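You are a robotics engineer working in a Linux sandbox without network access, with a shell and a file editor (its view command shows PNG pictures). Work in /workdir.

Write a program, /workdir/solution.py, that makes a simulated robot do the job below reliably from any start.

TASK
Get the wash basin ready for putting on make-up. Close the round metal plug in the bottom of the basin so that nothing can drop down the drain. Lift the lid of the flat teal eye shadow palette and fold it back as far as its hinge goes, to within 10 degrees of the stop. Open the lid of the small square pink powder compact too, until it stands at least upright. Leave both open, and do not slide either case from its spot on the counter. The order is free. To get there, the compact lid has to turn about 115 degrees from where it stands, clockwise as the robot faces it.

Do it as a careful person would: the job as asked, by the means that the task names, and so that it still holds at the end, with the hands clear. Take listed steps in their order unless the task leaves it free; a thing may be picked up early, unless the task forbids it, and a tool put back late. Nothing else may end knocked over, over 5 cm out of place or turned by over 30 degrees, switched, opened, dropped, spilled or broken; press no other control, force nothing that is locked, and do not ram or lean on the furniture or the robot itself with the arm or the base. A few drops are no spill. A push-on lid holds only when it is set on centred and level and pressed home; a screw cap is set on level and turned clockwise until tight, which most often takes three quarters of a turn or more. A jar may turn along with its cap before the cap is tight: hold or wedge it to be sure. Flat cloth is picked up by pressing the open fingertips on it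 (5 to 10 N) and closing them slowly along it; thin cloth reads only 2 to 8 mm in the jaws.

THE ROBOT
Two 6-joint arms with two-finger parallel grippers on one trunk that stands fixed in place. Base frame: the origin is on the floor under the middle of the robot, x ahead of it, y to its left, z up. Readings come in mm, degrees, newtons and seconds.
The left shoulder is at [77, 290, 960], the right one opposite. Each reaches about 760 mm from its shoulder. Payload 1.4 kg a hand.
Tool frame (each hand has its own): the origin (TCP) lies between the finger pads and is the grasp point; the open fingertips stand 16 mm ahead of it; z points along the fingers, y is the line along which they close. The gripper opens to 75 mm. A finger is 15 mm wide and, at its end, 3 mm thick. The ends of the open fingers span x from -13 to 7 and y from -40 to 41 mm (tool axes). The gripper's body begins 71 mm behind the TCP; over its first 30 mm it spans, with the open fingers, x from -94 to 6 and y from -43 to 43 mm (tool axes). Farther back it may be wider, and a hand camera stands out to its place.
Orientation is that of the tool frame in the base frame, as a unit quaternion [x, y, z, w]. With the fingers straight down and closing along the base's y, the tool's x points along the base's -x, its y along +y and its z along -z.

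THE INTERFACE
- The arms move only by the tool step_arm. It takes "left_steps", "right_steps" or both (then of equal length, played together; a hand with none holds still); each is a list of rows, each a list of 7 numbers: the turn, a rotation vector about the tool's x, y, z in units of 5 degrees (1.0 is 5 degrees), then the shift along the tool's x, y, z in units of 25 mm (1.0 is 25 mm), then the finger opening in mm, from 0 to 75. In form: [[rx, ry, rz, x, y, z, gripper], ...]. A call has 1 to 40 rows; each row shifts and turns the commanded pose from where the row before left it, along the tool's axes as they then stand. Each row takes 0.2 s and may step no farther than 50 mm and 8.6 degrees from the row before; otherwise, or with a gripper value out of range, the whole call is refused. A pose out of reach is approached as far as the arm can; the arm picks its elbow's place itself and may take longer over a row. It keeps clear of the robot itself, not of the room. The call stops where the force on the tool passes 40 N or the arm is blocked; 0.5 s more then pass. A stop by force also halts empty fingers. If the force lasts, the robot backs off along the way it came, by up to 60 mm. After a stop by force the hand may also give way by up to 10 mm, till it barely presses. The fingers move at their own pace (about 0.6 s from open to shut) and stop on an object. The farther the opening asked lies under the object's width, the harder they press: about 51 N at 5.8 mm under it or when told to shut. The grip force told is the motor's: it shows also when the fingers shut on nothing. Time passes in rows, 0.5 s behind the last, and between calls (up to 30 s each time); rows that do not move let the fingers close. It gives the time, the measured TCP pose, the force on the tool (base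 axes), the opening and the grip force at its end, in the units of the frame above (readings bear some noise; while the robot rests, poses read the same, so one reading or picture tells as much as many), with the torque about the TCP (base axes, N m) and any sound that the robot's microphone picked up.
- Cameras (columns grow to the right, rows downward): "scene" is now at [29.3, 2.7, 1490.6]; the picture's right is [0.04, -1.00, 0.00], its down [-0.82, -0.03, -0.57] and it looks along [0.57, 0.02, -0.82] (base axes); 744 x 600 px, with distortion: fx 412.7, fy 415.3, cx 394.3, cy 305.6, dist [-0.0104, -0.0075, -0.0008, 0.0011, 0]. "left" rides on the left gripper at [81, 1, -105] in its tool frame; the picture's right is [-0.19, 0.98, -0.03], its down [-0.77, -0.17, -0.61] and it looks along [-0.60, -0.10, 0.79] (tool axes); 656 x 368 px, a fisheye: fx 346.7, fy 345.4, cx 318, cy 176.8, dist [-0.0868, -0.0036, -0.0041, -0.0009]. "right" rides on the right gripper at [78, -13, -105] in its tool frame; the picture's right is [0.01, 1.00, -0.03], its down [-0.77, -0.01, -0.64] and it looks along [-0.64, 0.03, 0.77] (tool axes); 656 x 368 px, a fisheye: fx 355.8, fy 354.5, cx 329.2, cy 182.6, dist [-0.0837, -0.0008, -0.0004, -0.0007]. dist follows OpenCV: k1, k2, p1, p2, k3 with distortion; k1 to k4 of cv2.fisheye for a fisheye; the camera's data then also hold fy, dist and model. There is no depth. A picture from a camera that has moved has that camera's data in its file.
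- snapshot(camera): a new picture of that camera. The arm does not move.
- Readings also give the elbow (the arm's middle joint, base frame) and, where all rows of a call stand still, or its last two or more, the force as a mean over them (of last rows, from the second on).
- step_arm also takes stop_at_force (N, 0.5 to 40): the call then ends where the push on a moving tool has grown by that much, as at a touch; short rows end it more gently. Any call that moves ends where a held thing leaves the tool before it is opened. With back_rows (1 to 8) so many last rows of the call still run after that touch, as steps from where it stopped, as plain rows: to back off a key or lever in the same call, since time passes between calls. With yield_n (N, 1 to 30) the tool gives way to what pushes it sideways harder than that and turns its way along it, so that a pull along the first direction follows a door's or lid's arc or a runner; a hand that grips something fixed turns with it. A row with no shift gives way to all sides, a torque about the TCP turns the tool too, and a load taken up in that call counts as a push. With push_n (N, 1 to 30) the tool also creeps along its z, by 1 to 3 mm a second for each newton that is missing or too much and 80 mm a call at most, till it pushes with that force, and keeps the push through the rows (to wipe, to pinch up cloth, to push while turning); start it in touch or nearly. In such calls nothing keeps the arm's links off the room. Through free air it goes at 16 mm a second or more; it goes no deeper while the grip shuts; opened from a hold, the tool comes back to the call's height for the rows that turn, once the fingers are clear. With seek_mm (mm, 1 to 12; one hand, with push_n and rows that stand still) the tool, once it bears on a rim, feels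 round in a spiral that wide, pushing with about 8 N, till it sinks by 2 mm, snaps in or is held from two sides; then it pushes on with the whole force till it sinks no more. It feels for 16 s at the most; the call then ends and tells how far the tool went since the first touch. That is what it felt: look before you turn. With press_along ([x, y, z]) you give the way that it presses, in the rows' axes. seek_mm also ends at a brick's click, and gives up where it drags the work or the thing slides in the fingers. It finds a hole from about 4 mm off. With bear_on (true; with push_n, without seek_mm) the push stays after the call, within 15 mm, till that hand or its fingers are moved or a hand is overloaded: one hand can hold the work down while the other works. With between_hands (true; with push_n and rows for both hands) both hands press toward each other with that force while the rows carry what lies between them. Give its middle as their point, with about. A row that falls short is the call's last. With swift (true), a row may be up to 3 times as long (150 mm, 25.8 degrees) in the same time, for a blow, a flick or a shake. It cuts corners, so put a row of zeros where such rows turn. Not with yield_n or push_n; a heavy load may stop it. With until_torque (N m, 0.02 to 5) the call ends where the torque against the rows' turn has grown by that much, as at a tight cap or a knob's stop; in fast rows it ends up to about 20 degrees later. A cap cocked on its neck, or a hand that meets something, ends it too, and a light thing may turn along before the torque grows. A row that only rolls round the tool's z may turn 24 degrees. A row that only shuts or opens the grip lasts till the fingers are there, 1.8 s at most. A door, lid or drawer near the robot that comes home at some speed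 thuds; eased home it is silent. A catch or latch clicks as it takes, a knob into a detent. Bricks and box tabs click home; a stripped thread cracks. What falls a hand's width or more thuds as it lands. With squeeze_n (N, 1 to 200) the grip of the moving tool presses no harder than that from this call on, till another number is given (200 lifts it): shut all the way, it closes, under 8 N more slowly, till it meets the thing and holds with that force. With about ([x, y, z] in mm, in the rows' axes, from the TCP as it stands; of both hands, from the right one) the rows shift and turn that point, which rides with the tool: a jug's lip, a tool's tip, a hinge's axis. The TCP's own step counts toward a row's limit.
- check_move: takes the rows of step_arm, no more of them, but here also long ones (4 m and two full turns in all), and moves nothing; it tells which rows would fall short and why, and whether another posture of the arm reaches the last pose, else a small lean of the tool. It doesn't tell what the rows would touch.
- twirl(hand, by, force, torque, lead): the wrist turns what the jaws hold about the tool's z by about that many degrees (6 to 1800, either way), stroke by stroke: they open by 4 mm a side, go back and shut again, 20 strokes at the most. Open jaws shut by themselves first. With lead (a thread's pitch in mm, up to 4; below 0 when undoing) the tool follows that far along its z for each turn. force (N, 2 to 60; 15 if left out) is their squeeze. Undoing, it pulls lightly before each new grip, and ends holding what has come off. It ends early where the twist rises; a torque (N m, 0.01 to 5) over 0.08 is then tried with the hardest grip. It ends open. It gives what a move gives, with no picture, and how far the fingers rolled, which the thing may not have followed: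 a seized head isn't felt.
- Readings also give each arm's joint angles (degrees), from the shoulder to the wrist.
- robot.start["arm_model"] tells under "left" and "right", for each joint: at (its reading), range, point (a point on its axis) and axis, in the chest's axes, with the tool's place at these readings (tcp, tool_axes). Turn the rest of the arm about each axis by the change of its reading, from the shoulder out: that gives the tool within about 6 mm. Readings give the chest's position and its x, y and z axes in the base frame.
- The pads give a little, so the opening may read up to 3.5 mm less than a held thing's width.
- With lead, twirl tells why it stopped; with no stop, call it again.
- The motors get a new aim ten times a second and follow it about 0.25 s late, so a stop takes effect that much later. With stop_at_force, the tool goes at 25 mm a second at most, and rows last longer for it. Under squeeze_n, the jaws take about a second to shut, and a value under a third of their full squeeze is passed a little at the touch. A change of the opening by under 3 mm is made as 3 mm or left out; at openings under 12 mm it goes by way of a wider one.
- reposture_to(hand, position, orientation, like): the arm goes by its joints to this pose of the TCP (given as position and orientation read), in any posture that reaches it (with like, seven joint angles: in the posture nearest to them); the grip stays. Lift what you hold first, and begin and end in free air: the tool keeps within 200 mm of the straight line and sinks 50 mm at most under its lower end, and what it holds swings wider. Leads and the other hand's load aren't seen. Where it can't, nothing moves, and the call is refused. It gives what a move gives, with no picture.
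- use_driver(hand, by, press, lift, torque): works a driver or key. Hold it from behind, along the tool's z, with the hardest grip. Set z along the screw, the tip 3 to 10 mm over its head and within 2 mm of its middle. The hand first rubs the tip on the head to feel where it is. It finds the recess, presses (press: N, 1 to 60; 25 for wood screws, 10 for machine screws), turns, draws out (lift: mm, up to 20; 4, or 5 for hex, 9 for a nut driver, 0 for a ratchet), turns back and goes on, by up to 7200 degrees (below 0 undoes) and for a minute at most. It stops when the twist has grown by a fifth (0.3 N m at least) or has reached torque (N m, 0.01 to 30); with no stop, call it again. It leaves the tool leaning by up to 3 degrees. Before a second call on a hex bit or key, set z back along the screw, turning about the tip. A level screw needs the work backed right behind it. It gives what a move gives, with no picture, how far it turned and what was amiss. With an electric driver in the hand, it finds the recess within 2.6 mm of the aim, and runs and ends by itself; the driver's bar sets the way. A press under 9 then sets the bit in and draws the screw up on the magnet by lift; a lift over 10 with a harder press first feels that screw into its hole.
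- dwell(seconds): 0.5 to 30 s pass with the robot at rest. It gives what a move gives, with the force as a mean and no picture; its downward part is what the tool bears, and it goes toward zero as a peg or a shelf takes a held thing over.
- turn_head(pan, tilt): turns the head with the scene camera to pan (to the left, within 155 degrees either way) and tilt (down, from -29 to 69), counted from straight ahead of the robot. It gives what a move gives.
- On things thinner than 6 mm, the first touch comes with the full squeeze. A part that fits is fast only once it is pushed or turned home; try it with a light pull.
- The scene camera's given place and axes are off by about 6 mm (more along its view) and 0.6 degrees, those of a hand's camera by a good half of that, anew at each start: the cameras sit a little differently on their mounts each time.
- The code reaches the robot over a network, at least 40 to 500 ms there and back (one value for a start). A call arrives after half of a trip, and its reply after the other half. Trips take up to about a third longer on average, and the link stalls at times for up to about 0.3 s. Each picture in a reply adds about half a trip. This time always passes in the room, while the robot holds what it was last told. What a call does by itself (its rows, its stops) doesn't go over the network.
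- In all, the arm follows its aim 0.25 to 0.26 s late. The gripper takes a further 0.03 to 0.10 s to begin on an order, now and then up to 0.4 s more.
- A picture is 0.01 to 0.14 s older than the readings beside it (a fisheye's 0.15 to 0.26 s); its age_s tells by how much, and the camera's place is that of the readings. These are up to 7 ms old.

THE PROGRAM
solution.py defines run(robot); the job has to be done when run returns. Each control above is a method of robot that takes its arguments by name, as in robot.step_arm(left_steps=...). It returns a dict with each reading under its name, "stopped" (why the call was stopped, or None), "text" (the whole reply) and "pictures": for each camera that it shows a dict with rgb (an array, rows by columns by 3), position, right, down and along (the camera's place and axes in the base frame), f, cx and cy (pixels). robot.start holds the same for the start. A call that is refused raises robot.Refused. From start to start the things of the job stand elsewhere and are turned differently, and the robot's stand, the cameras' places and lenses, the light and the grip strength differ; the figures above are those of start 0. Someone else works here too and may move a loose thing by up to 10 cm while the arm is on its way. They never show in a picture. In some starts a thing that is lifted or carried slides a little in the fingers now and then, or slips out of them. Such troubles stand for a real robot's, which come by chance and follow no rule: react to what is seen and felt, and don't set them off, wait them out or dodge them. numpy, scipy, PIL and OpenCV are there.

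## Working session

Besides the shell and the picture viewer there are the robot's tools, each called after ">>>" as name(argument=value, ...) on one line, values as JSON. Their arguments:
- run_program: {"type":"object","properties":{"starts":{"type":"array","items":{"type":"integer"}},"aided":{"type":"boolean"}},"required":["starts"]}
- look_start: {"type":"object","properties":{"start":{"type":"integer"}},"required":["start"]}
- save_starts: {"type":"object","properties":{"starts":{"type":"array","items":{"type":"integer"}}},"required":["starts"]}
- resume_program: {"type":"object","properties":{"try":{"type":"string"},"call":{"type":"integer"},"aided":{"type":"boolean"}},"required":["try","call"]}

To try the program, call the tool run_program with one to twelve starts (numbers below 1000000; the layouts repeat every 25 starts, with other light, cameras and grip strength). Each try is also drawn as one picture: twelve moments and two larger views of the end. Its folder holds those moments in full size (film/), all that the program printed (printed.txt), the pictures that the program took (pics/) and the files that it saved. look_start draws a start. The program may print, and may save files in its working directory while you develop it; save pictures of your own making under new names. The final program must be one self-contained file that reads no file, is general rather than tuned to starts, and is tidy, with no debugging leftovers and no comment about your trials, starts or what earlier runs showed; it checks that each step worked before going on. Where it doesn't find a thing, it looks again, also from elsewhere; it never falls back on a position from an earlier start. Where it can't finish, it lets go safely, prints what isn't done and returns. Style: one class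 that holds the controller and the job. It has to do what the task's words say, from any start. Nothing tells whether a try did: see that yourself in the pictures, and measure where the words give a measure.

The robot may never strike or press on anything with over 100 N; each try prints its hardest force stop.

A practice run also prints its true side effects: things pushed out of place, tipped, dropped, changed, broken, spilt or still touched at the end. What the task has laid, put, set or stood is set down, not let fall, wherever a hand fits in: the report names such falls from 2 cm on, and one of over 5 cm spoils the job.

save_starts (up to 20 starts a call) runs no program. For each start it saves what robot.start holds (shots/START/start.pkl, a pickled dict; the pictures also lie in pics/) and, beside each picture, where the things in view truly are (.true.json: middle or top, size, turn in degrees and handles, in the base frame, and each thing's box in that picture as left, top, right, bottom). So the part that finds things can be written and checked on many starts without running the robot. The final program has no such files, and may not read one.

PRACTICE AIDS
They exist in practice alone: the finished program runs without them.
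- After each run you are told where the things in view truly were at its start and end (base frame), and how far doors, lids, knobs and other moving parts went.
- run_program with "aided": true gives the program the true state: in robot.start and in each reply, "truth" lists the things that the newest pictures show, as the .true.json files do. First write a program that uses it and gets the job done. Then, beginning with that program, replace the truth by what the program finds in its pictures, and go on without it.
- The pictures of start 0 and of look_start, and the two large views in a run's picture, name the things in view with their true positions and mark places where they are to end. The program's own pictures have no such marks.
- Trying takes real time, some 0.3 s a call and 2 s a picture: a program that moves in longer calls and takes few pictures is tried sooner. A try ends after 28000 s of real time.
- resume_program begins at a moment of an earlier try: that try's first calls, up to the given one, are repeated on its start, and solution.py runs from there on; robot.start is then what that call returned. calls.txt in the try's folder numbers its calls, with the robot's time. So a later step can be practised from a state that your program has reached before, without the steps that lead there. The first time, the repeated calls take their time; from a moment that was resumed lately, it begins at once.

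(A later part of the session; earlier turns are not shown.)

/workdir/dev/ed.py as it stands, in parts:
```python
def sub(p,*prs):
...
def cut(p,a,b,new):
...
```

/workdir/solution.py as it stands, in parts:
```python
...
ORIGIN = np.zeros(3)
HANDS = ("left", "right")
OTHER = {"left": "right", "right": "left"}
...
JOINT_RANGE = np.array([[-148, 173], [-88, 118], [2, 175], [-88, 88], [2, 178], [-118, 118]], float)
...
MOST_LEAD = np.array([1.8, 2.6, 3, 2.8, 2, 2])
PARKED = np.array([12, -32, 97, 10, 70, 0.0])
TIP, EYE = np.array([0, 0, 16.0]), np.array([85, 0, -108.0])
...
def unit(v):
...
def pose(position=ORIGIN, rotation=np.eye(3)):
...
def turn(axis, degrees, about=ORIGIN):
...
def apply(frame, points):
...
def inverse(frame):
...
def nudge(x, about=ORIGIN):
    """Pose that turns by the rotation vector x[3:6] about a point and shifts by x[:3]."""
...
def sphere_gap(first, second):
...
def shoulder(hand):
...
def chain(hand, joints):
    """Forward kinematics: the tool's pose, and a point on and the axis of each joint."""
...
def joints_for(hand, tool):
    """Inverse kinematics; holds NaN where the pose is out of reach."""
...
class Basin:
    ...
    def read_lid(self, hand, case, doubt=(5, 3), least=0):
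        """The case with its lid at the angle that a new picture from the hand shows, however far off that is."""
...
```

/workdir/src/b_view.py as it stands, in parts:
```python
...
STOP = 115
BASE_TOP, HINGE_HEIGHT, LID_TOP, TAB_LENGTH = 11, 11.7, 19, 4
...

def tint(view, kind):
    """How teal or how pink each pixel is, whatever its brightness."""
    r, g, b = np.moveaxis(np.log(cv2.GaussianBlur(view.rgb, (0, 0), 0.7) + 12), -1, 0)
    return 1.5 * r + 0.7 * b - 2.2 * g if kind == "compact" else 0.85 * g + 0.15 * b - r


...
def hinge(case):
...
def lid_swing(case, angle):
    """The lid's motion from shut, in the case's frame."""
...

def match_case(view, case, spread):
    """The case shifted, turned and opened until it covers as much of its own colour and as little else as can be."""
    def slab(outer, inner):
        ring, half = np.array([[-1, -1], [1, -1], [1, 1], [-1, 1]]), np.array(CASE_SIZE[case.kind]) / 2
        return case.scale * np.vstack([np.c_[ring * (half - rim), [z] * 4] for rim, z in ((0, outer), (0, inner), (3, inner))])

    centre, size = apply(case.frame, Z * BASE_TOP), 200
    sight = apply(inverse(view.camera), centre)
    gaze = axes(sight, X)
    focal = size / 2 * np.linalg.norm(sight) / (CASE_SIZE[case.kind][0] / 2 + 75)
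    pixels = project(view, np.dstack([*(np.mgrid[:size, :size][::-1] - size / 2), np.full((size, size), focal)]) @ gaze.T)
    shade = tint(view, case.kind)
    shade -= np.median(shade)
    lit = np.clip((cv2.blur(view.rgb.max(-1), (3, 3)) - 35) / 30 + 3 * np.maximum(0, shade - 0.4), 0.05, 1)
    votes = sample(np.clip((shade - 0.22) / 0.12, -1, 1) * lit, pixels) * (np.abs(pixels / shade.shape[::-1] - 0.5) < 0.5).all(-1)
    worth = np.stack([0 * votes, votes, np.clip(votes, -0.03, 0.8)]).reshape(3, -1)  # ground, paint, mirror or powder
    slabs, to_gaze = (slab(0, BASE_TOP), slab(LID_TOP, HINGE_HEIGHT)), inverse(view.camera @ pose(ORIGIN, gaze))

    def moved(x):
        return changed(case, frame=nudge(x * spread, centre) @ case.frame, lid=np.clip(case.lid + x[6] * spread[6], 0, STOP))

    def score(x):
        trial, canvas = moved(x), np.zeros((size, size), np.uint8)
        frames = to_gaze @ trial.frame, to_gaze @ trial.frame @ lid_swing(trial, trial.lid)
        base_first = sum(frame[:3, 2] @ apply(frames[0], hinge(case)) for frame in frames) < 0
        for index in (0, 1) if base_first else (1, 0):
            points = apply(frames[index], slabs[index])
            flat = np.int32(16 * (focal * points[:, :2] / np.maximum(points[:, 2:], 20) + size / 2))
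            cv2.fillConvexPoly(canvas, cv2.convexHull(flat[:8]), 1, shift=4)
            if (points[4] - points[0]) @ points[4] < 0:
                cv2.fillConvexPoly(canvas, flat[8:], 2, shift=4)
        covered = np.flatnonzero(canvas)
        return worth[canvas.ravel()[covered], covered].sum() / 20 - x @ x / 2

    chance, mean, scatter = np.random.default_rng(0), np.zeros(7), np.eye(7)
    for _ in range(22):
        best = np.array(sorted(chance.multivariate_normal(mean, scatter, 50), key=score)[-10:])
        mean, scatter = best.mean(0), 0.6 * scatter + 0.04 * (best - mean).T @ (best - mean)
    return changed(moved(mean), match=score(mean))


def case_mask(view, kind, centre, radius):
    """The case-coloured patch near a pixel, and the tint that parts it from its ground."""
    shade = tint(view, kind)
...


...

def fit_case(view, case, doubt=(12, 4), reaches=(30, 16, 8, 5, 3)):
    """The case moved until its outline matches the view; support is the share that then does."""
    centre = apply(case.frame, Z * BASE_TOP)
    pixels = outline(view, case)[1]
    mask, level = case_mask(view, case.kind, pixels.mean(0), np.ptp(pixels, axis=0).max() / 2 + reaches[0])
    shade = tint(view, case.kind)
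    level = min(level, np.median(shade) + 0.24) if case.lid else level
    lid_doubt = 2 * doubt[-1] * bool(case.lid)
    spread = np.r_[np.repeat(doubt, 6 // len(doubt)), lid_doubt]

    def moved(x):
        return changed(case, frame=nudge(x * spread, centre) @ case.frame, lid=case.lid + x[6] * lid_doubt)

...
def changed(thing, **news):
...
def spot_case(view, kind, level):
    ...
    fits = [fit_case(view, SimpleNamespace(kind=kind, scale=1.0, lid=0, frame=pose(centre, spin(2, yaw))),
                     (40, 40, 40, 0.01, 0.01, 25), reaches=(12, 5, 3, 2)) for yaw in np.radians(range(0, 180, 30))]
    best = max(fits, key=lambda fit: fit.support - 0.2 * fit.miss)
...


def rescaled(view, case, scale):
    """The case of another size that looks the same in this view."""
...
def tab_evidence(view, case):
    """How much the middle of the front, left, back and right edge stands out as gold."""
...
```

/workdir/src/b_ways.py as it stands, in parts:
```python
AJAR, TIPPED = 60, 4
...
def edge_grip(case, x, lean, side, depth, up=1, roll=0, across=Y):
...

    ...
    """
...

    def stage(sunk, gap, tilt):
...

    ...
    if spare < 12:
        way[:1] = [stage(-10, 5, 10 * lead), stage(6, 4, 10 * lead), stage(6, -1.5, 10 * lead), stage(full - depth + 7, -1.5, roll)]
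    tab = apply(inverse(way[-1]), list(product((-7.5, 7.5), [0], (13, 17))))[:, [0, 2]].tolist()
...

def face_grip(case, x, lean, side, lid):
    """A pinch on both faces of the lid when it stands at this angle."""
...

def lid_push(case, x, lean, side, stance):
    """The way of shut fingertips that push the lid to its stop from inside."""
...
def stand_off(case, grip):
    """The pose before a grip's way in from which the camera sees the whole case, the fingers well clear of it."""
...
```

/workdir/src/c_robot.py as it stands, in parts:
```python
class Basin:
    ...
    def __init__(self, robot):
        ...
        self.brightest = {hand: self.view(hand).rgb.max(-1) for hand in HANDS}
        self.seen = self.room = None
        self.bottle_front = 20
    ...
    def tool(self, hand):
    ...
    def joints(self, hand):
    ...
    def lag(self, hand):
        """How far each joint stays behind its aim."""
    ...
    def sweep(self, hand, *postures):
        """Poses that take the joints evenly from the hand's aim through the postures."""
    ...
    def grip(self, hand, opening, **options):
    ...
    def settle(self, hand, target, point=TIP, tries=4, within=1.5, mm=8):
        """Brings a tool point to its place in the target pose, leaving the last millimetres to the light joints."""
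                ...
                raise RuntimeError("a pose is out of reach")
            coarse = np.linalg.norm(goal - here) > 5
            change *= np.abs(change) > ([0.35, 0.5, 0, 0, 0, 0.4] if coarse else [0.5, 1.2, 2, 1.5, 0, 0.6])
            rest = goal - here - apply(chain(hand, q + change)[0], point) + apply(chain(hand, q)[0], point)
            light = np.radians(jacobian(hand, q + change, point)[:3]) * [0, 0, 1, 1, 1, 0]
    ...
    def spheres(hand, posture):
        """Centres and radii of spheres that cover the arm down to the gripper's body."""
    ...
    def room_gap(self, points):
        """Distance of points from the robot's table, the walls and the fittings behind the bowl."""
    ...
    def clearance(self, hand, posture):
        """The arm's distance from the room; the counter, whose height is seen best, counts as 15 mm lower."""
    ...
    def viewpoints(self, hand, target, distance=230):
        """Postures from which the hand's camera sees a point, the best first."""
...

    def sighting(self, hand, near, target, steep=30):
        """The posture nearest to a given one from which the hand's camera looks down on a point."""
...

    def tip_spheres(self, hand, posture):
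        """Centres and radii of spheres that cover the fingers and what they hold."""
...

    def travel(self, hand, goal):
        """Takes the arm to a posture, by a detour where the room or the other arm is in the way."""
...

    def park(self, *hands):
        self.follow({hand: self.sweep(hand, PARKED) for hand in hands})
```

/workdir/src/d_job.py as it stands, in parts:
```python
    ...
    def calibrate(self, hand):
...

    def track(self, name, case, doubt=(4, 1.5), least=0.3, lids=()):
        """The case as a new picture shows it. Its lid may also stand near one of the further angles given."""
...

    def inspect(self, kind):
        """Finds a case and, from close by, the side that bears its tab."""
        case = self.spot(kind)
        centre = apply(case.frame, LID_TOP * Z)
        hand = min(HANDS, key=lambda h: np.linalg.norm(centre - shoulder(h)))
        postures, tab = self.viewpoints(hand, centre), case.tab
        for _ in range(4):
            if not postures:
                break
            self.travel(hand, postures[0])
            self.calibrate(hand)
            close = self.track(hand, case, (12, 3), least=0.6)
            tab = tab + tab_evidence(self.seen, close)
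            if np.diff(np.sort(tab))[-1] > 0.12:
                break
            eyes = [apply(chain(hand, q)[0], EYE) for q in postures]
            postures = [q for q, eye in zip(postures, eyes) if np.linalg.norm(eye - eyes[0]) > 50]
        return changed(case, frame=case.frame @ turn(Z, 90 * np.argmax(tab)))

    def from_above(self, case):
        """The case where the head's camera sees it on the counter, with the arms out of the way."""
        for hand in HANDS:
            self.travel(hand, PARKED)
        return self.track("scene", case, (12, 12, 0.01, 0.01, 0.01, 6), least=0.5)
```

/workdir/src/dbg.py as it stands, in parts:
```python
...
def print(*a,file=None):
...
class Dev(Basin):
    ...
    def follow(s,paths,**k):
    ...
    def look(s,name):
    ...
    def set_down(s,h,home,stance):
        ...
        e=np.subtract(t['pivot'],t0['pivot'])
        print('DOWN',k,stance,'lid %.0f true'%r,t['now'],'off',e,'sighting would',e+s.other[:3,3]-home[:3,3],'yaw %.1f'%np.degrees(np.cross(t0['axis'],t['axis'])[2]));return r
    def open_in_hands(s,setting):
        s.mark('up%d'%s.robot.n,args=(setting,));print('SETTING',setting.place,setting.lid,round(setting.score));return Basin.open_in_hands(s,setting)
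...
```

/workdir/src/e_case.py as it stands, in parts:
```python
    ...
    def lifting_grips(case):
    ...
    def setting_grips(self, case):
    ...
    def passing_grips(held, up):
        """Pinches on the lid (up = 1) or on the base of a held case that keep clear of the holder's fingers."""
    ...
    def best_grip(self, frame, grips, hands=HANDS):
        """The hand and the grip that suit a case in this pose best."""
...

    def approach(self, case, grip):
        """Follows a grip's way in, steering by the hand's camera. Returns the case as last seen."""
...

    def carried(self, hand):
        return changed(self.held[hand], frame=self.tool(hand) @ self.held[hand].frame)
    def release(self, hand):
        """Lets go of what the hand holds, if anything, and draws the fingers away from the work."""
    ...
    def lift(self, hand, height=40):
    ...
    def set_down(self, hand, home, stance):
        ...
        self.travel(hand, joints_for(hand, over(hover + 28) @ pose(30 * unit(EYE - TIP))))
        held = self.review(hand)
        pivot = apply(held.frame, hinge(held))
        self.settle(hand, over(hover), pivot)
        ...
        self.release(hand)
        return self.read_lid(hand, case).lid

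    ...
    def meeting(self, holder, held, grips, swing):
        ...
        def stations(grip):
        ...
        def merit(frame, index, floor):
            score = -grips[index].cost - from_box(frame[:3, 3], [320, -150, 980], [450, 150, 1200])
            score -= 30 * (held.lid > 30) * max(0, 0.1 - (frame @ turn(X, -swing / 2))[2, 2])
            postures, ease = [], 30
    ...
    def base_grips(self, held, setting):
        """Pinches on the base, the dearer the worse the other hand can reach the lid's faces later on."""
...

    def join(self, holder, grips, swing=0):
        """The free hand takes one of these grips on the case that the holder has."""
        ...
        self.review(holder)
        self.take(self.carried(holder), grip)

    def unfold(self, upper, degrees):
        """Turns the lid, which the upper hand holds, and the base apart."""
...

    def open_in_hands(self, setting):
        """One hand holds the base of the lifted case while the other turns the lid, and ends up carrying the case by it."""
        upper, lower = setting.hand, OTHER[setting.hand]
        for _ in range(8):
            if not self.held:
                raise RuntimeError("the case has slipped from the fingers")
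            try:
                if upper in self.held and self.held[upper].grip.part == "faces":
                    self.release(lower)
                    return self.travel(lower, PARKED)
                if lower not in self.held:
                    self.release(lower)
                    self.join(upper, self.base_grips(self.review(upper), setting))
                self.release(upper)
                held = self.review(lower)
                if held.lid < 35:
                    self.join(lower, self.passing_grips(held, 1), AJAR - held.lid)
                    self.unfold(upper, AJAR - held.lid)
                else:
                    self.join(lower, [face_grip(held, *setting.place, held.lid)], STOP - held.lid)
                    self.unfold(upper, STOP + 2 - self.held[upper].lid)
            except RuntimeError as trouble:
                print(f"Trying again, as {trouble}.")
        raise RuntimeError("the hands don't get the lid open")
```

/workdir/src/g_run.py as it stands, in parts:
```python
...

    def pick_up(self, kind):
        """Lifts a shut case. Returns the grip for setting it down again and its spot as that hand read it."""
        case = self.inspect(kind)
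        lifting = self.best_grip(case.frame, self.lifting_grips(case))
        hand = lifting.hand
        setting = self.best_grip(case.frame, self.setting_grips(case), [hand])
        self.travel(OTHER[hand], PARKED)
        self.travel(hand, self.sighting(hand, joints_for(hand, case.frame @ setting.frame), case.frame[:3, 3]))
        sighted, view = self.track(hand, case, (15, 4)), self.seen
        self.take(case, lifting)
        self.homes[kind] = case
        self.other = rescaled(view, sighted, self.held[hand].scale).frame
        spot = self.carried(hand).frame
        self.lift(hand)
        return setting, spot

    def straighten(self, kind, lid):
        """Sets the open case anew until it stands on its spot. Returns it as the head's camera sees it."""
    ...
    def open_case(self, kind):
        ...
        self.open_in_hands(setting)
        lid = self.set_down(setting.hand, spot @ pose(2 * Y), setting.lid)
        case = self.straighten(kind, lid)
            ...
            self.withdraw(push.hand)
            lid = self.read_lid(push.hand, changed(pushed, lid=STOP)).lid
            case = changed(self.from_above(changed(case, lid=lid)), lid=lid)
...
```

View /workdir/dev/t.png

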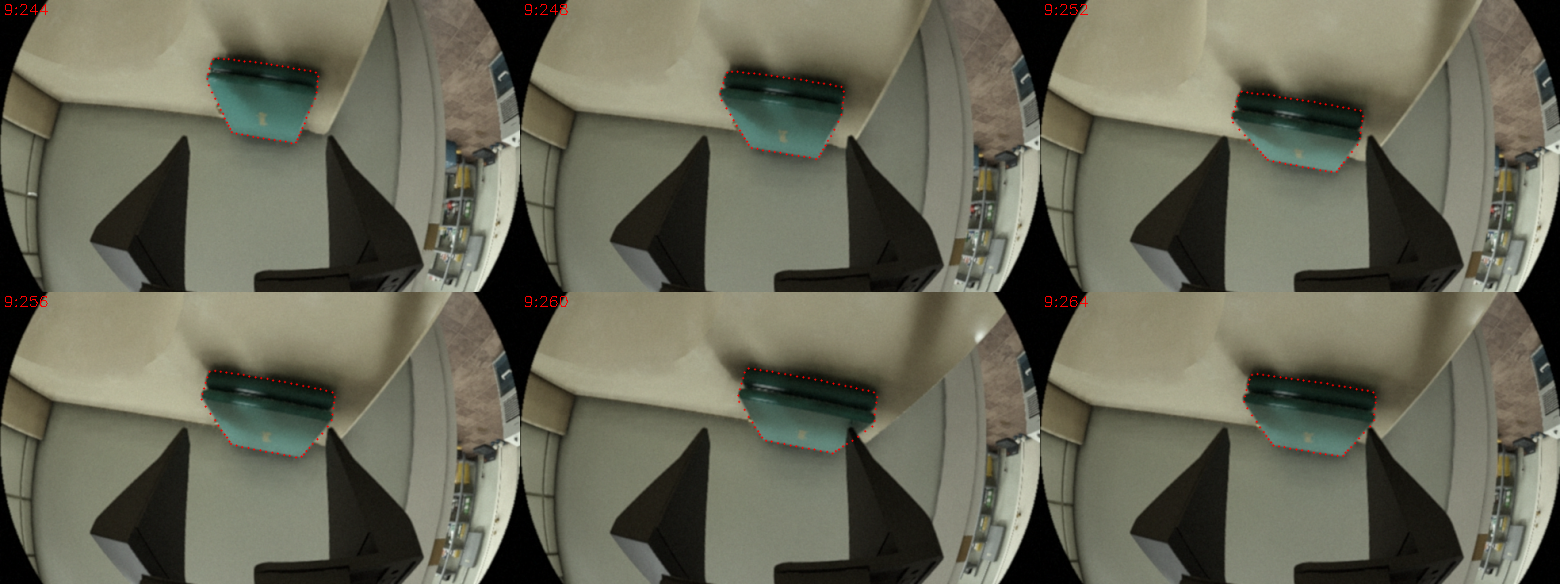

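```bash
cd /workdir; python - <<'E'
exec(open('dev/ed.py').read())
# --- view: priors in a given basis, lid scan
sub('src/b_view.py','def match_case(view, case, spread):','def match_case(view, case, spread, any_lid=False):',
'''    def moved(x):
        return changed(case, frame=nudge(x * spread, centre) @ case.frame, lid=np.clip(case.lid + x[6] * spread[6], 0, STOP))

    def score(x):
        trial, canvas = moved(x), np.zeros((size, size), np.uint8)
''','''    def score(trial):
        canvas = np.zeros((size, size), np.uint8)
''',' / 20 - x @ x / 2',' / 20',
'''    centre, size = apply(case.frame, Z * BASE_TOP), 200
    sight = apply(inverse(view.camera), centre)
''','''    sight, size = apply(inverse(view.camera) @ case.frame, Z * BASE_TOP), 200
''','''def match_case(''','''def varied(case, change):
    """The case shifted and turned along its own axes by change[:6], its lid by change[6]."""
    return changed(case, frame=case.frame @ nudge(change, Z * BASE_TOP), lid=np.clip(case.lid + change[6], 0, STOP + 2))


def match_case(''')
cut('src/b_view.py','    chance, mean, scatter =','def case_mask','''    def search(start, spread):
        mean, scatter = np.zeros(7), np.eye(7)
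        for _ in range(20):
            best = np.array(sorted(chance.multivariate_normal(mean, scatter, 50),
                                   key=lambda x: x @ x / 2 - score(varied(start, spread @ x)))[:10])
            mean, scatter = best.mean(0), 0.6 * scatter + 0.04 * (best - mean).T @ (best - mean)
        return varied(start, spread @ mean)

    chance = np.random.default_rng(0)
    found = search(case, spread)
    if any_lid:
        starts = [found] + [search(changed(case, lid=lid), spread) for lid in (0, 50, 100)]
        starts = [max((changed(start, lid=lid) for lid in range(0, STOP + 1, 2)), key=score) for start in starts]
        other = max((search(start, np.diag([3, 3, 3, 2, 2, 2, 3])) for start in starts), key=score)
        found = other if score(other) > 1.05 * score(found) else found
    return changed(found, lid=found.lid * (found.lid > 6))


''')
sub('src/b_view.py','def fit_case(view, case, doubt=(12, 4), reaches=(30, 16, 8, 5, 3)):','def fit_case(view, case, spread, reaches):',
'''    centre = apply(case.frame, Z * BASE_TOP)
    pixels = outline''','''    pixels = outline''','''    lid_doubt = 2 * doubt[-1] * bool(case.lid)
    spread = np.r_[np.repeat(doubt, 6 // len(doubt)), lid_doubt]
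''','','''changed(case, frame=nudge(x * spread, centre) @ case.frame, lid=case.lid + x[6] * lid_doubt)''','varied(case, spread @ x)',
'(40, 40, 40, 0.01, 0.01, 25), reaches=(12, 5, 3, 2))','np.diag([40, 40, 40, 0, 0, 25, 0]), (12, 5, 3, 2))','/ 2 + reaches[0])','/ 2 + 12)')
cut('src/d_job.py','    def track','    def inspect','''    def track(self, name, case, spread, least=0.3, any_lid=False):
        """The case as a new picture shows it; the columns of spread are the changes that are to be expected."""
        view, spread = self.look(name), spread * np.r_[np.ones(6), bool(case.lid)]
        rough = match_case(view, case, spread, any_lid) if case.lid or any_lid or spread.max() > 5 else case
        fit = fit_case(view, rough, spread / max(1, spread.max() / 5), (5, 3, 3) if rough.lid else (12, 6, 4, 3))
        if fit.support < 0.7 and rough is case:
            other = fit_case(view, match_case(view, case, 2 * spread), spread, (8, 4, 3))
            fit = other if other.miss < fit.miss - 0.15 else fit
        if fit.support < least:
            raise RuntimeError(f"the {name} camera has lost the {case.kind}")
        return fit

''')
sub('src/d_job.py','(12, 3), least=0.6','FAR, least=0.6','(12, 12, 0.01, 0.01, 0.01, 6)','ON_COUNTER')
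sub('src/b_view.py','''

def tint(''','''
# How far a case's place, turn and lid may be from where they are expected.
FAR, NEAR, ON_COUNTER = map(np.diag, ([15, 15, 15, 4, 4, 4, 5], [4, 4, 4, 1.5, 1.5, 1.5, 1.5], [12, 12, 0, 0, 0, 6, 5]))


def tint(''')
sub('src/d_job.py','spread / max(1, spread.max() / 5)','np.clip(spread, -5, 5)')
# --- motion
sub('src/c_robot.py','''            coarse = np.linalg.norm(goal - here) > 5
            change *= np.abs(change) > ([0.35, 0.5, 0, 0, 0, 0.4] if coarse else [0.5, 1.2, 2, 1.5, 0, 0.6])
''','''            coarse = np.linalg.norm(goal - here) > 9 or abs(change[1:4].sum()) > 3.5 or np.abs(change[[0, 4, 5]]).max() > 4
            change *= np.abs(change) > ([0.35, 0.5, 0, 0, 0, 0.4] if coarse else [0.5, 90, 90, 90, 0, 0.6])
''')
cut('src/c_robot.py','    def sighting','    def tip_spheres','')
cut('src/c_robot.py','    def travel','    def park','''    def route(self, hand, goal):
        """Postures that lead to a goal, by a detour where the room or the other arm is in the way."""
        def parts(side, posture):
            return [np.concatenate(both) for both in zip(self.spheres(side, posture), self.tip_spheres(side, posture))]

        def margins(posture):
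            centres, radii = self.tip_spheres(hand, posture)
            free = (np.minimum(self.room_gap(centres), centres[:, 2] - self.room[2, 3] - 70) - radii).min()
            upright = (chain(hand, posture)[0] @ held.frame)[2, 2] if held and held.grip.part == "faces" else 1
            return self.clearance(hand, posture), free, sphere_gap(parts(hand, posture), other), 40 + 50 * upright

        def risk(stations):
            gaps = np.array([margins(q) for a, b in zip(stations, stations[1:]) for q in np.linspace(a, b, 10)])
            gone = np.cumsum(np.repeat(np.abs(np.diff(stations, axis=0)).max(1), 10) / 9 * (np.arange(len(gaps)) % 10 > 0))[:, None]
            wanted = np.minimum(np.minimum(gaps[0] + 0.5 * gone, gaps[-1] + 0.5 * (gone[-1] - gone)), 40)
            return (wanted - gaps).max()

        held, other = self.held.get(hand), parts(OTHER[hand], self.joints(OTHER[hand]))
        best, least = np.linspace(self.joints(hand), goal, 4), np.inf
        for attempt in range(250):
            trial = best.copy()
            if attempt:
                trial[1:3] += self.chance.uniform() * (self.chance.normal(0, 14, (2, 6)) + self.chance.uniform(0, 0.4) * (PARKED - best[1:3]))
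                trial[1:3] = np.clip(trial[1:3], JOINT_RANGE[:, 0] + [14, 14, 25, 14, 14, 14], JOINT_RANGE[:, 1] - 14)
            cost = risk(trial)
            if cost < least - 1:
                best, least = trial, cost
            if least < 4:
                break
        return best[1:]

    def travel(self, hand, goal):
        if np.isnan(goal).any():
            raise RuntimeError("a pose is out of reach")
        for _ in range(3):
            if np.abs(goal - self.joints(hand)).max() < 2:
                return
            reason = self.follow({hand: self.sweep(hand, *self.route(hand, goal))})
            if reason and "force" in reason:
                break
            if not reason:
                # In free air a large lag can only mean that the aim on record has drifted from the robot's own.
                self.aim[hand] = chain(hand, self.joints(hand) + np.clip(self.lag(hand), -MOST_LEAD / 2, MOST_LEAD / 2))[0]
                return
        raise RuntimeError(f"the {hand} arm was stopped on its way")

''')
sub('src/b_ways.py','''[stage(-10, 5, 10 * lead), stage(6, 4, 10 * lead), stage(6, -1.5, 10 * lead), stage(full - depth + 7, -1.5, roll)]''',
'''[stage(-10, 4, 11 * lead), stage(8, 3.5, 11 * lead), stage(8, -1.5, 11 * lead), stage(max(full, 10), -1.5, roll)]''')
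cut('src/e_case.py','    def approach','    def carried','''    def approach(self, case, grip, any_lid=False):
        """Follows a grip's way in, steering by the hand's camera. Returns the case as last seen."""
        def placed(tool):
            return case.frame @ lid_swing(case, (case.lid - grip.lid) * (grip.part in ("lid", "faces"))) @ tool

        hand = grip.hand
        self.opening[hand] = 75.0
        start = stand_off(case, grip)
        self.travel(hand, joints_for(hand, case.frame @ start))
        self.calibrate(hand)
        case = self.track(hand, case, FAR, least=0.4, any_lid=any_lid)
        if self.held and abs(case.lid - grip.lid) > 20:
            self.held[OTHER[hand]].lid = case.lid
            raise RuntimeError("the lid doesn't stand as expected")
        self.opening[hand] = grip.opening
        outward = grip.normal @ grip.frame[:3, :3]
        self.exits[hand] = outward + unit(EYE - TIP)
        self.settle(hand, placed(0.35 * start + 0.65 * grip.way[0]), tries=1, mm=15)
        case = self.track(hand, case, NEAR)
        self.untouched, index = (self.seen, case), 0
        for _ in range(3 * len(grip.way)):
            target = placed(grip.way[index])
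            along = unit(np.cross(target[:3, 1], target[:3, :3] @ outward))
            target[:3, 3] += along * np.clip((apply(self.tool(hand), TIP) - apply(target, TIP)) @ along, -2, 2)
            self.settle(hand, target, tries=3, mm=4)
            case = self.track(hand, case, NEAR)
            short = (apply(inverse(placed(grip.way[index])) @ self.tool(hand), TIP) - TIP) @ outward
            index = 0 if short > 5.5 and grip.part != "none" else index + 1
            if index == len(grip.way):
                return case
        raise RuntimeError(f"the {hand} fingers don't get round the {case.kind}")

    def take(self, case, grip, any_lid=False):
        """Pinches the case. Returns where it stood before it was touched, as this arm reads it."""
        hand, case = grip.hand, self.approach(case, grip, any_lid)
        expected = grip.span * case.scale
        width = self.grip(hand, max(0, expected - 9), squeeze_n=20) + 0.4
        if abs(width - expected) > 0.04 * expected + 2.5:
            raise RuntimeError(f"the {hand} hand has missed the {case.kind}")
        if not self.held and not case.lid:
            case = rescaled(self.seen, case, width / grip.span)
        width = self.grip(hand, 0, squeeze_n=200)
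        self.held[hand] = changed(case, frame=inverse(self.tool(hand)) @ case.frame, grip=grip, width=width)
        self.review(hand)
        return rescaled(*self.untouched, case.scale).frame

    def review(self, hand, swing=3):
        """Looks how the case lies in the hand. Only a hand on the lid's faces sees how far it is open."""
        held = self.held[hand]
        if held.grip.part == "faces":
            self.held[hand], spread = clamped(held, swing)
            case = self.track(hand, self.carried(hand), spread, least=0)
        else:
            case = changed(self.track(hand, self.carried(hand), NEAR, least=0), lid=held.lid)
        self.held[hand] = changed(case, frame=inverse(self.tool(hand)) @ case.frame)
        return self.held[hand]

''')
sub('src/b_ways.py','''def lid_push(''','''def clamped(held, swing):
    """A case in the tool's frame with its lid flat between the jaws, and the changes still open to it."""
    lid = lid_swing(held, held.lid)
    normal = (held.frame @ lid)[:3, 2]
    frame = nudge(np.r_[ORIGIN, np.degrees(np.cross(normal, Y) * np.sign(normal[1]))]) @ held.frame
    frame[1, 3] -= apply(frame @ lid, Z * (HINGE_HEIGHT + LID_TOP) * held.scale / 2)[1]

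    def about(axis, point):
        return np.r_[np.radians(np.cross(axis, Z * BASE_TOP - point)), axis]

    pinch, spread = inverse(frame)[:3, 3], np.zeros((7, 7))
    spread[:3, :3] = lid[:3, :3] * [3, 3, 0.7]
    spread[:6, 3:6] = np.transpose([about(axis, pinch) for axis in (lid[:3, :3] * [0.5, 0.5, 2]).T])
    spread[:, 6] = np.r_[about(-swing * X, hinge(held)), swing]
    return changed(held, frame=frame), spread


def lid_push(''')
sub('src/e_case.py','''        held = self.review(hand)
        pivot''','''        held = self.review(hand, swing=12)
        pivot''','''self.read_lid(hand, case).lid''','''self.track(hand, case, 2 * NEAR, least=0).lid''',
'def join(self, holder, grips, swing=0):','def join(self, holder, grips, swing=0, any_lid=False):','self.take(self.carried(holder), grip)','self.take(self.carried(holder), grip, any_lid)',
'score -= 30 * (held.lid > 30) * max(0, 0.1 -','score -= 60 * (held.lid > 30) * max(0, -0.1 -')
cut('src/e_case.py','    def open_in_hands',None,'''    def open_in_hands(self, setting):
        """One hand holds the base of the lifted case while the other turns the lid, and ends up carrying the case by it."""
        upper, lower, unsure = setting.hand, OTHER[setting.hand], False
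        for _ in range(8):
            if not self.held:
                raise RuntimeError("the case has slipped from the fingers")
            try:
                if upper in self.held and self.held[upper].grip.part == "faces":
                    self.release(lower)
                    return self.travel(lower, PARKED)
                if lower not in self.held:
                    self.release(lower)
                    self.join(upper, self.base_grips(self.review(upper), setting), any_lid=unsure)
                self.release(upper)
                held = self.review(lower)
                if held.lid < 35:
                    self.join(lower, self.passing_grips(held, 1), AJAR - held.lid, unsure)
                    self.unfold(upper, AJAR - self.held[upper].lid)
                else:
                    self.join(lower, [face_grip(held, *setting.place, held.lid)], STOP - held.lid, unsure)
                    self.unfold(upper, STOP - 2 - self.held[upper].lid)
                unsure = False
            except RuntimeError as trouble:
                print(f"Trying again, as {trouble}.")
                unsure = True
        raise RuntimeError("the hands don't get the lid open")
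''')
cut('src/g_run.py','    def pick_up','    def straighten','''    def pick_up(self, kind):
        """Lifts a shut case. Returns the grip for setting it down again and its spot as that arm reads it."""
        case = self.inspect(kind)
        lifting = self.best_grip(case.frame, self.lifting_grips(case))
        setting = self.best_grip(case.frame, self.setting_grips(case), [lifting.hand])
        try:
            spot = self.take(case, lifting)
        finally:
            if lifting.hand in self.exits:
                self.homes.setdefault(kind, case)
        self.lift(lifting.hand)
        return setting, spot @ inverse(case.frame) @ self.homes[kind].frame

''')
sub('src/g_run.py','self.read_lid(push.hand, changed(pushed, lid=STOP)).lid','self.track(push.hand, changed(pushed, lid=STOP), 2 * NEAR, least=0).lid','spot @ pose(2 * Y)','spot')
cut('src/d_job.py','    def inspect','    def from_above','''    def inspect(self, kind):
        """Finds a case and, from close by, the side that bears its tab."""
        case = self.spot(kind)
        centre = apply(case.frame, LID_TOP * Z)
        hand = min(HANDS, key=lambda h: np.linalg.norm(centre - shoulder(h)))
        postures, tab = self.viewpoints(hand, centre), case.tab
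        for _ in range(4):
            if not postures:
                break
            self.travel(hand, postures[0])
            self.calibrate(hand)
            close = self.track(hand, case, FAR, least=0.5)
            tab = tab + tab_evidence(self.seen, close)
            if np.diff(np.sort(tab))[-1] > 0.12:
                break
            eyes = [apply(chain(hand, q)[0], EYE) for q in postures]
            postures = [q for q, eye in zip(postures, eyes) if np.linalg.norm(eye - eyes[0]) > 50]
        self.travel(hand, PARKED)
        if np.linalg.norm(self.spot(kind).frame[:3, 3] - case.frame[:3, 3]) > 5:
            raise RuntimeError(f"the {kind} has been moved")
        return changed(case, frame=case.frame @ turn(Z, 90 * np.argmax(tab)))

''')
sub('src/c_robot.py','self.seen = self.room = None','self.seen = self.untouched = self.room = None')
sub('src/dbg.py',"'sighting would',e+s.other[:3,3]-home[:3,3],","")
E
src/mk j6; python -m pyflakes solution.py 2>/dev/null | head
```

```text
(no output)
```

>>> run_program(starts=[1,9], aided=true)

```text
start 1: the program ran to its end; ended at 86 s after 48 calls; force stops 0; side effects: compact was pushed out of place; compact is still touched; compact/lid is still touched; picture: runs/066_start1/film.png
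truly, at the start (base frame, mm): basin stopper middle [518.0, 348.0, 702.0], slid to 14.0 (shut 0.0, open 14.0); compact lid middle [343.0, 608.0, 815.0], turned to -0.0 degrees (shut 0.0, open 115.0); compact lid middle [339.0, 135.0, 815.0], turned to -0.0 degrees (shut 0.0, open 115.0); flush lever middle [486.0, -252.0, 686.0], turned to -0.0 degrees (shut 0.0, open 32.0); body lotion pump middle [591.0, -422.0, 945.0], slid to -0.0 (shut 0.0, open 12.0); body lotion bottle middle [596.0, -417.0, 840.0], turned -105.0 degrees; powder compact middle [339.0, 135.0, 805.0], turned -154.0 degrees; tank lid middle [592.0, -434.0, 739.0], turned 177.0 degrees; sprayer trigger middle [573.0, -163.0, 686.0], turned to -0.0 degrees (shut 0.0, open 9.0); framed picture middle [670.0, -429.0, 921.0], turned -93.0 degrees; bidet sprayer middle [608.0, -155.0, 666.0], turned 177.0 degrees; tip-out tray middle [318.0, 396.0, 666.0], turned to -0.0 degrees (shut 0.0, open 40.0); soap pump middle [608.0, 135.0, 974.0], slid to -0.0 (shut 0.0, open 12.0); eye shadow palette middle [343.0, 608.0, 805.0], turned 125.0 degrees; soap bottle middle [603.0, 129.0, 877.0], turned -161.0 degrees; small rubber duck middle [671.0, 187.0, 1060.0], turned -123.0 degrees
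truly, at the end (base frame, mm): basin stopper middle [518.0, 348.0, 688.0], slid to -0.0 (shut 0.0, open 14.0); compact lid middle [343.0, 608.0, 815.0], turned to -0.0 degrees (shut 0.0, open 115.0); compact lid middle [341.0, 136.0, 883.0], turned to 0.0 degrees (shut 0.0, open 115.0); powder compact middle [341.0, 135.0, 874.0], turned -154.0 degrees; soap bottle middle [603.0, 129.0, 877.0], turned -161.0 degrees; soap pump middle [608.0, 135.0, 974.0], slid to -0.0 (shut 0.0, open 12.0); tip-out tray middle [318.0, 396.0, 666.0], turned to -0.0 degrees (shut 0.0, open 40.0); cold basin tap middle [667.0, 258.0, 848.0], turned to 0.0 degrees (shut 0.0, open 120.0); small rubber duck middle [671.0, 187.0, 1060.0], turned -123.0 degrees; bath soap box middle [679.0, 120.0, 1056.0], turned -93.0 degrees; drain lift rod middle [687.0, 312.0, 891.0], slid to 20.0 (shut 0.0, open 20.0); hot basin tap middle [672.0, 368.0, 848.0], turned to 0.0 degrees (shut 0.0, open 120.0); toilet roll middle [538.0, 26.0, 535.0], turned 177.0 degrees; sprayer trigger middle [573.0, -163.0, 686.0], turned to -0.0 degrees (shut 0.0, open 9.0); toothbrush middle [704.0, 222.0, 1131.0], turned -3.0 degrees; bidet sprayer middle [608.0, -155.0, 666.0], turned 177.0 degrees
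truly, parts that move: basin stopper slides from 0 (shut) to 14 (open) mm: 14 at the start, -0 to 14 on the way, -0 at the end; compact lid turns from 0 (shut) to 115 (open) degrees: -0 at the start, -0 to -0 on the way, -0 at the end; compact lid turns from 0 (shut) to 115 (open) degrees: -0 at the start, -0 to -0 on the way, -0 at the end; flush lever turns from 0 (shut) to 32 (open) degrees: -0 at the start, -0 to -0 on the way, -0 at the end; body lotion pump slides from 0 (shut) to 12 (open) mm: -0 at the start, -0 to -0 on the way, -0 at the end; sprayer trigger turns from 0 (shut) to 9 (open) degrees: -0 at the start, -0 to -0 on the way, -0 at the end; tip-out tray turns from 0 (shut) to 40 (open) degrees: -0 at the start, -0 to -0 on the way, -0 at the end; soap pump slides from 0 (shut) to 12 (open) mm: -0 at the start, -0 to -0 on the way, -0 at the end

start 9: the program ran to its end; ended at 103 s after 61 calls; force stops 0; side effects: compact was pushed out of place; compact is still touched; compact/lid is still touched; picture: runs/066_start9/film.png
truly, at the start (base frame, mm): basin stopper middle [623.0, -96.0, 701.0], slid to 14.0 (shut 0.0, open 14.0); compact lid middle [729.0, 208.0, 814.0], turned to -0.0 degrees (shut 0.0, open 115.0); compact lid middle [380.0, -108.0, 814.0], turned to -0.0 degrees (shut 0.0, open 115.0); sprayer trigger middle [280.0, -479.0, 685.0], turned to -0.0 degrees (shut 0.0, open 9.0); bidet sprayer middle [310.0, -500.0, 665.0], turned 129.0 degrees; body lotion bottle middle [108.0, -666.0, 842.0], turned -153.0 degrees; framed picture middle [148.0, -729.0, 923.0], turned -141.0 degrees; bath soap box middle [562.0, -368.0, 1056.0], turned -141.0 degrees; soap pump middle [540.0, -289.0, 973.0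], slid to -0.0 (shut 0.0, open 12.0); powder compact middle [380.0, -107.0, 804.0], turned -58.0 degrees; flush lever middle [156.0, -475.0, 685.0], turned to -0.0 degrees (shut 0.0, open 32.0); soap bottle middle [535.0, -296.0, 876.0], turned -154.0 degrees; small rubber duck middle [607.0, -317.0, 1059.0], turned -171.0 degrees; tank lid middle [93.0, -674.0, 740.0], turned 129.0 degrees; tip-out tray middle [525.0, 85.0, 665.0], turned to -0.0 degrees (shut 0.0, open 40.0); toothbrush middle [654.0, -318.0, 1131.0], turned -51.0 degrees
truly, at the end (base frame, mm): compact lid middle [729.0, 208.0, 814.0], turned to -0.0 degrees (shut 0.0, open 115.0); compact lid middle [378.0, -103.0, 879.0], turned to -0.0 degrees (shut 0.0, open 115.0); powder compact middle [378.0, -102.0, 869.0], turned -57.0 degrees; soap bottle middle [535.0, -296.0, 876.0], turned -154.0 degrees; soap pump middle [540.0, -289.0, 973.0], slid to -0.0 (shut 0.0, open 12.0); tip-out tray middle [525.0, 85.0, 665.0], turned to -0.0 degrees (shut 0.0, open 40.0); cold basin tap middle [656.0, -267.0, 847.0], turned to 0.0 degrees (shut 0.0, open 120.0); small rubber duck middle [607.0, -317.0, 1059.0], turned -171.0 degrees; drain lift rod middle [710.0, -245.0, 890.0], slid to 20.0 (shut 0.0, open 20.0); bath soap box middle [562.0, -368.0, 1056.0], turned -141.0 degrees; hot basin tap middle [741.0, -197.0, 847.0], turned to 0.0 degrees (shut 0.0, open 120.0); toilet roll middle [398.0, -326.0, 534.0], turned 129.0 degrees; bathroom light switch middle [706.0, 323.0, 1203.0], turned to 50.0 degrees (shut 0.0, open 50.0); toothbrush middle [654.0, -318.0, 1131.0], turned -51.0 degrees; sprayer trigger middle [280.0, -479.0, 685.0], turned to -0.0 degrees (shut 0.0, open 9.0); fan switch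 middle [739.0, 282.0, 1194.0], turned to -0.0 degrees (shut 0.0, open 50.0)
truly, parts that move: basin stopper slides from 0 (shut) to 14 (open) mm: 14 at the start, -0 to 14 on the way, 0 at the end; compact lid turns from 0 (shut) to 115 (open) degrees: -0 at the start, -0 to -0 on the way, -0 at the end; compact lid turns from 0 (shut) to 115 (open) degrees: -0 at the start, -0 to -0 on the way, -0 at the end; sprayer trigger turns from 0 (shut) to 9 (open) degrees: -0 at the start, -0 to -0 on the way, -0 at the end; soap pump slides from 0 (shut) to 12 (open) mm: -0 at the start, -0 to -0 on the way, -0 at the end; flush lever turns from 0 (shut) to 32 (open) degrees: -0 at the start, -0 to -0 on the way, -0 at the end; tip-out tray turns from 0 (shut) to 40 (open) degrees: -0 at the start, -0 to -0 on the way, -0 at the end; bathroom light switch turns from 0 (shut) to 50 (open) degrees: 50 at the start, 50 to 50 on the way, 50 at the end
```

```bash
cd /workdir; dev/tr 066
```

```text
== runs/066_start1 48 86.1 s step_arm
 ~~~~~~^^
  File "solution.py", line 1291, in work
    step()
    ~~~~^^
  File "solution.py", line 1287, in <lambda>
    steps = {"closing the plug": self.close_plug, "opening the compact": lambda: self.open_case("compact"),
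                                                                                 ~~~~~~~~~~~~~~^^^^^^^^^^^
  File "solution.py", line 1342, in open_case
    s.mark(kind);return Basin.open_case(s,kind)
                        ~~~~~~~~~~~~~~~^^^^^^^^
  File "solution.py", line 1251, in open_case
    setting, spot = self.pick_up(kind)
                    ~~~~~~~~~~~~^^^^^^
  File "solution.py", line 1233, in pick_up
    return setting, spot @ inverse(case.frame) @ self.homes[kind].frame
                    ~~~~~^~~~~~~~~~~~~~~~~~~~~
ValueError: matmul: Input operand 0 does not have enough dimensions (has 0, gufunc core with signature (n?,k),(k,m?)->(n?,m?) requires 1)

== runs/066_start9 61 102.5 s step_arm
 ~~~~~~^^
  File "solution.py", line 1291, in work
    step()
    ~~~~^^
  File "solution.py", line 1287, in <lambda>
    steps = {"closing the plug": self.close_plug, "opening the compact": lambda: self.open_case("compact"),
                                                                                 ~~~~~~~~~~~~~~^^^^^^^^^^^
  File "solution.py", line 1342, in open_case
    s.mark(kind);return Basin.open_case(s,kind)
                        ~~~~~~~~~~~~~~~^^^^^^^^
  File "solution.py", line 1251, in open_case
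    setting, spot = self.pick_up(kind)
                    ~~~~~~~~~~~~^^^^^^
  File "solution.py", line 1233, in pick_up
    return setting, spot @ inverse(case.frame) @ self.homes[kind].frame
                    ~~~~~^~~~~~~~~~~~~~~~~~~~~
ValueError: matmul: Input operand 0 does not have enough dimensions (has 0, gufunc core with signature (n?,k),(k,m?)->(n?,m?) requires 1)
```

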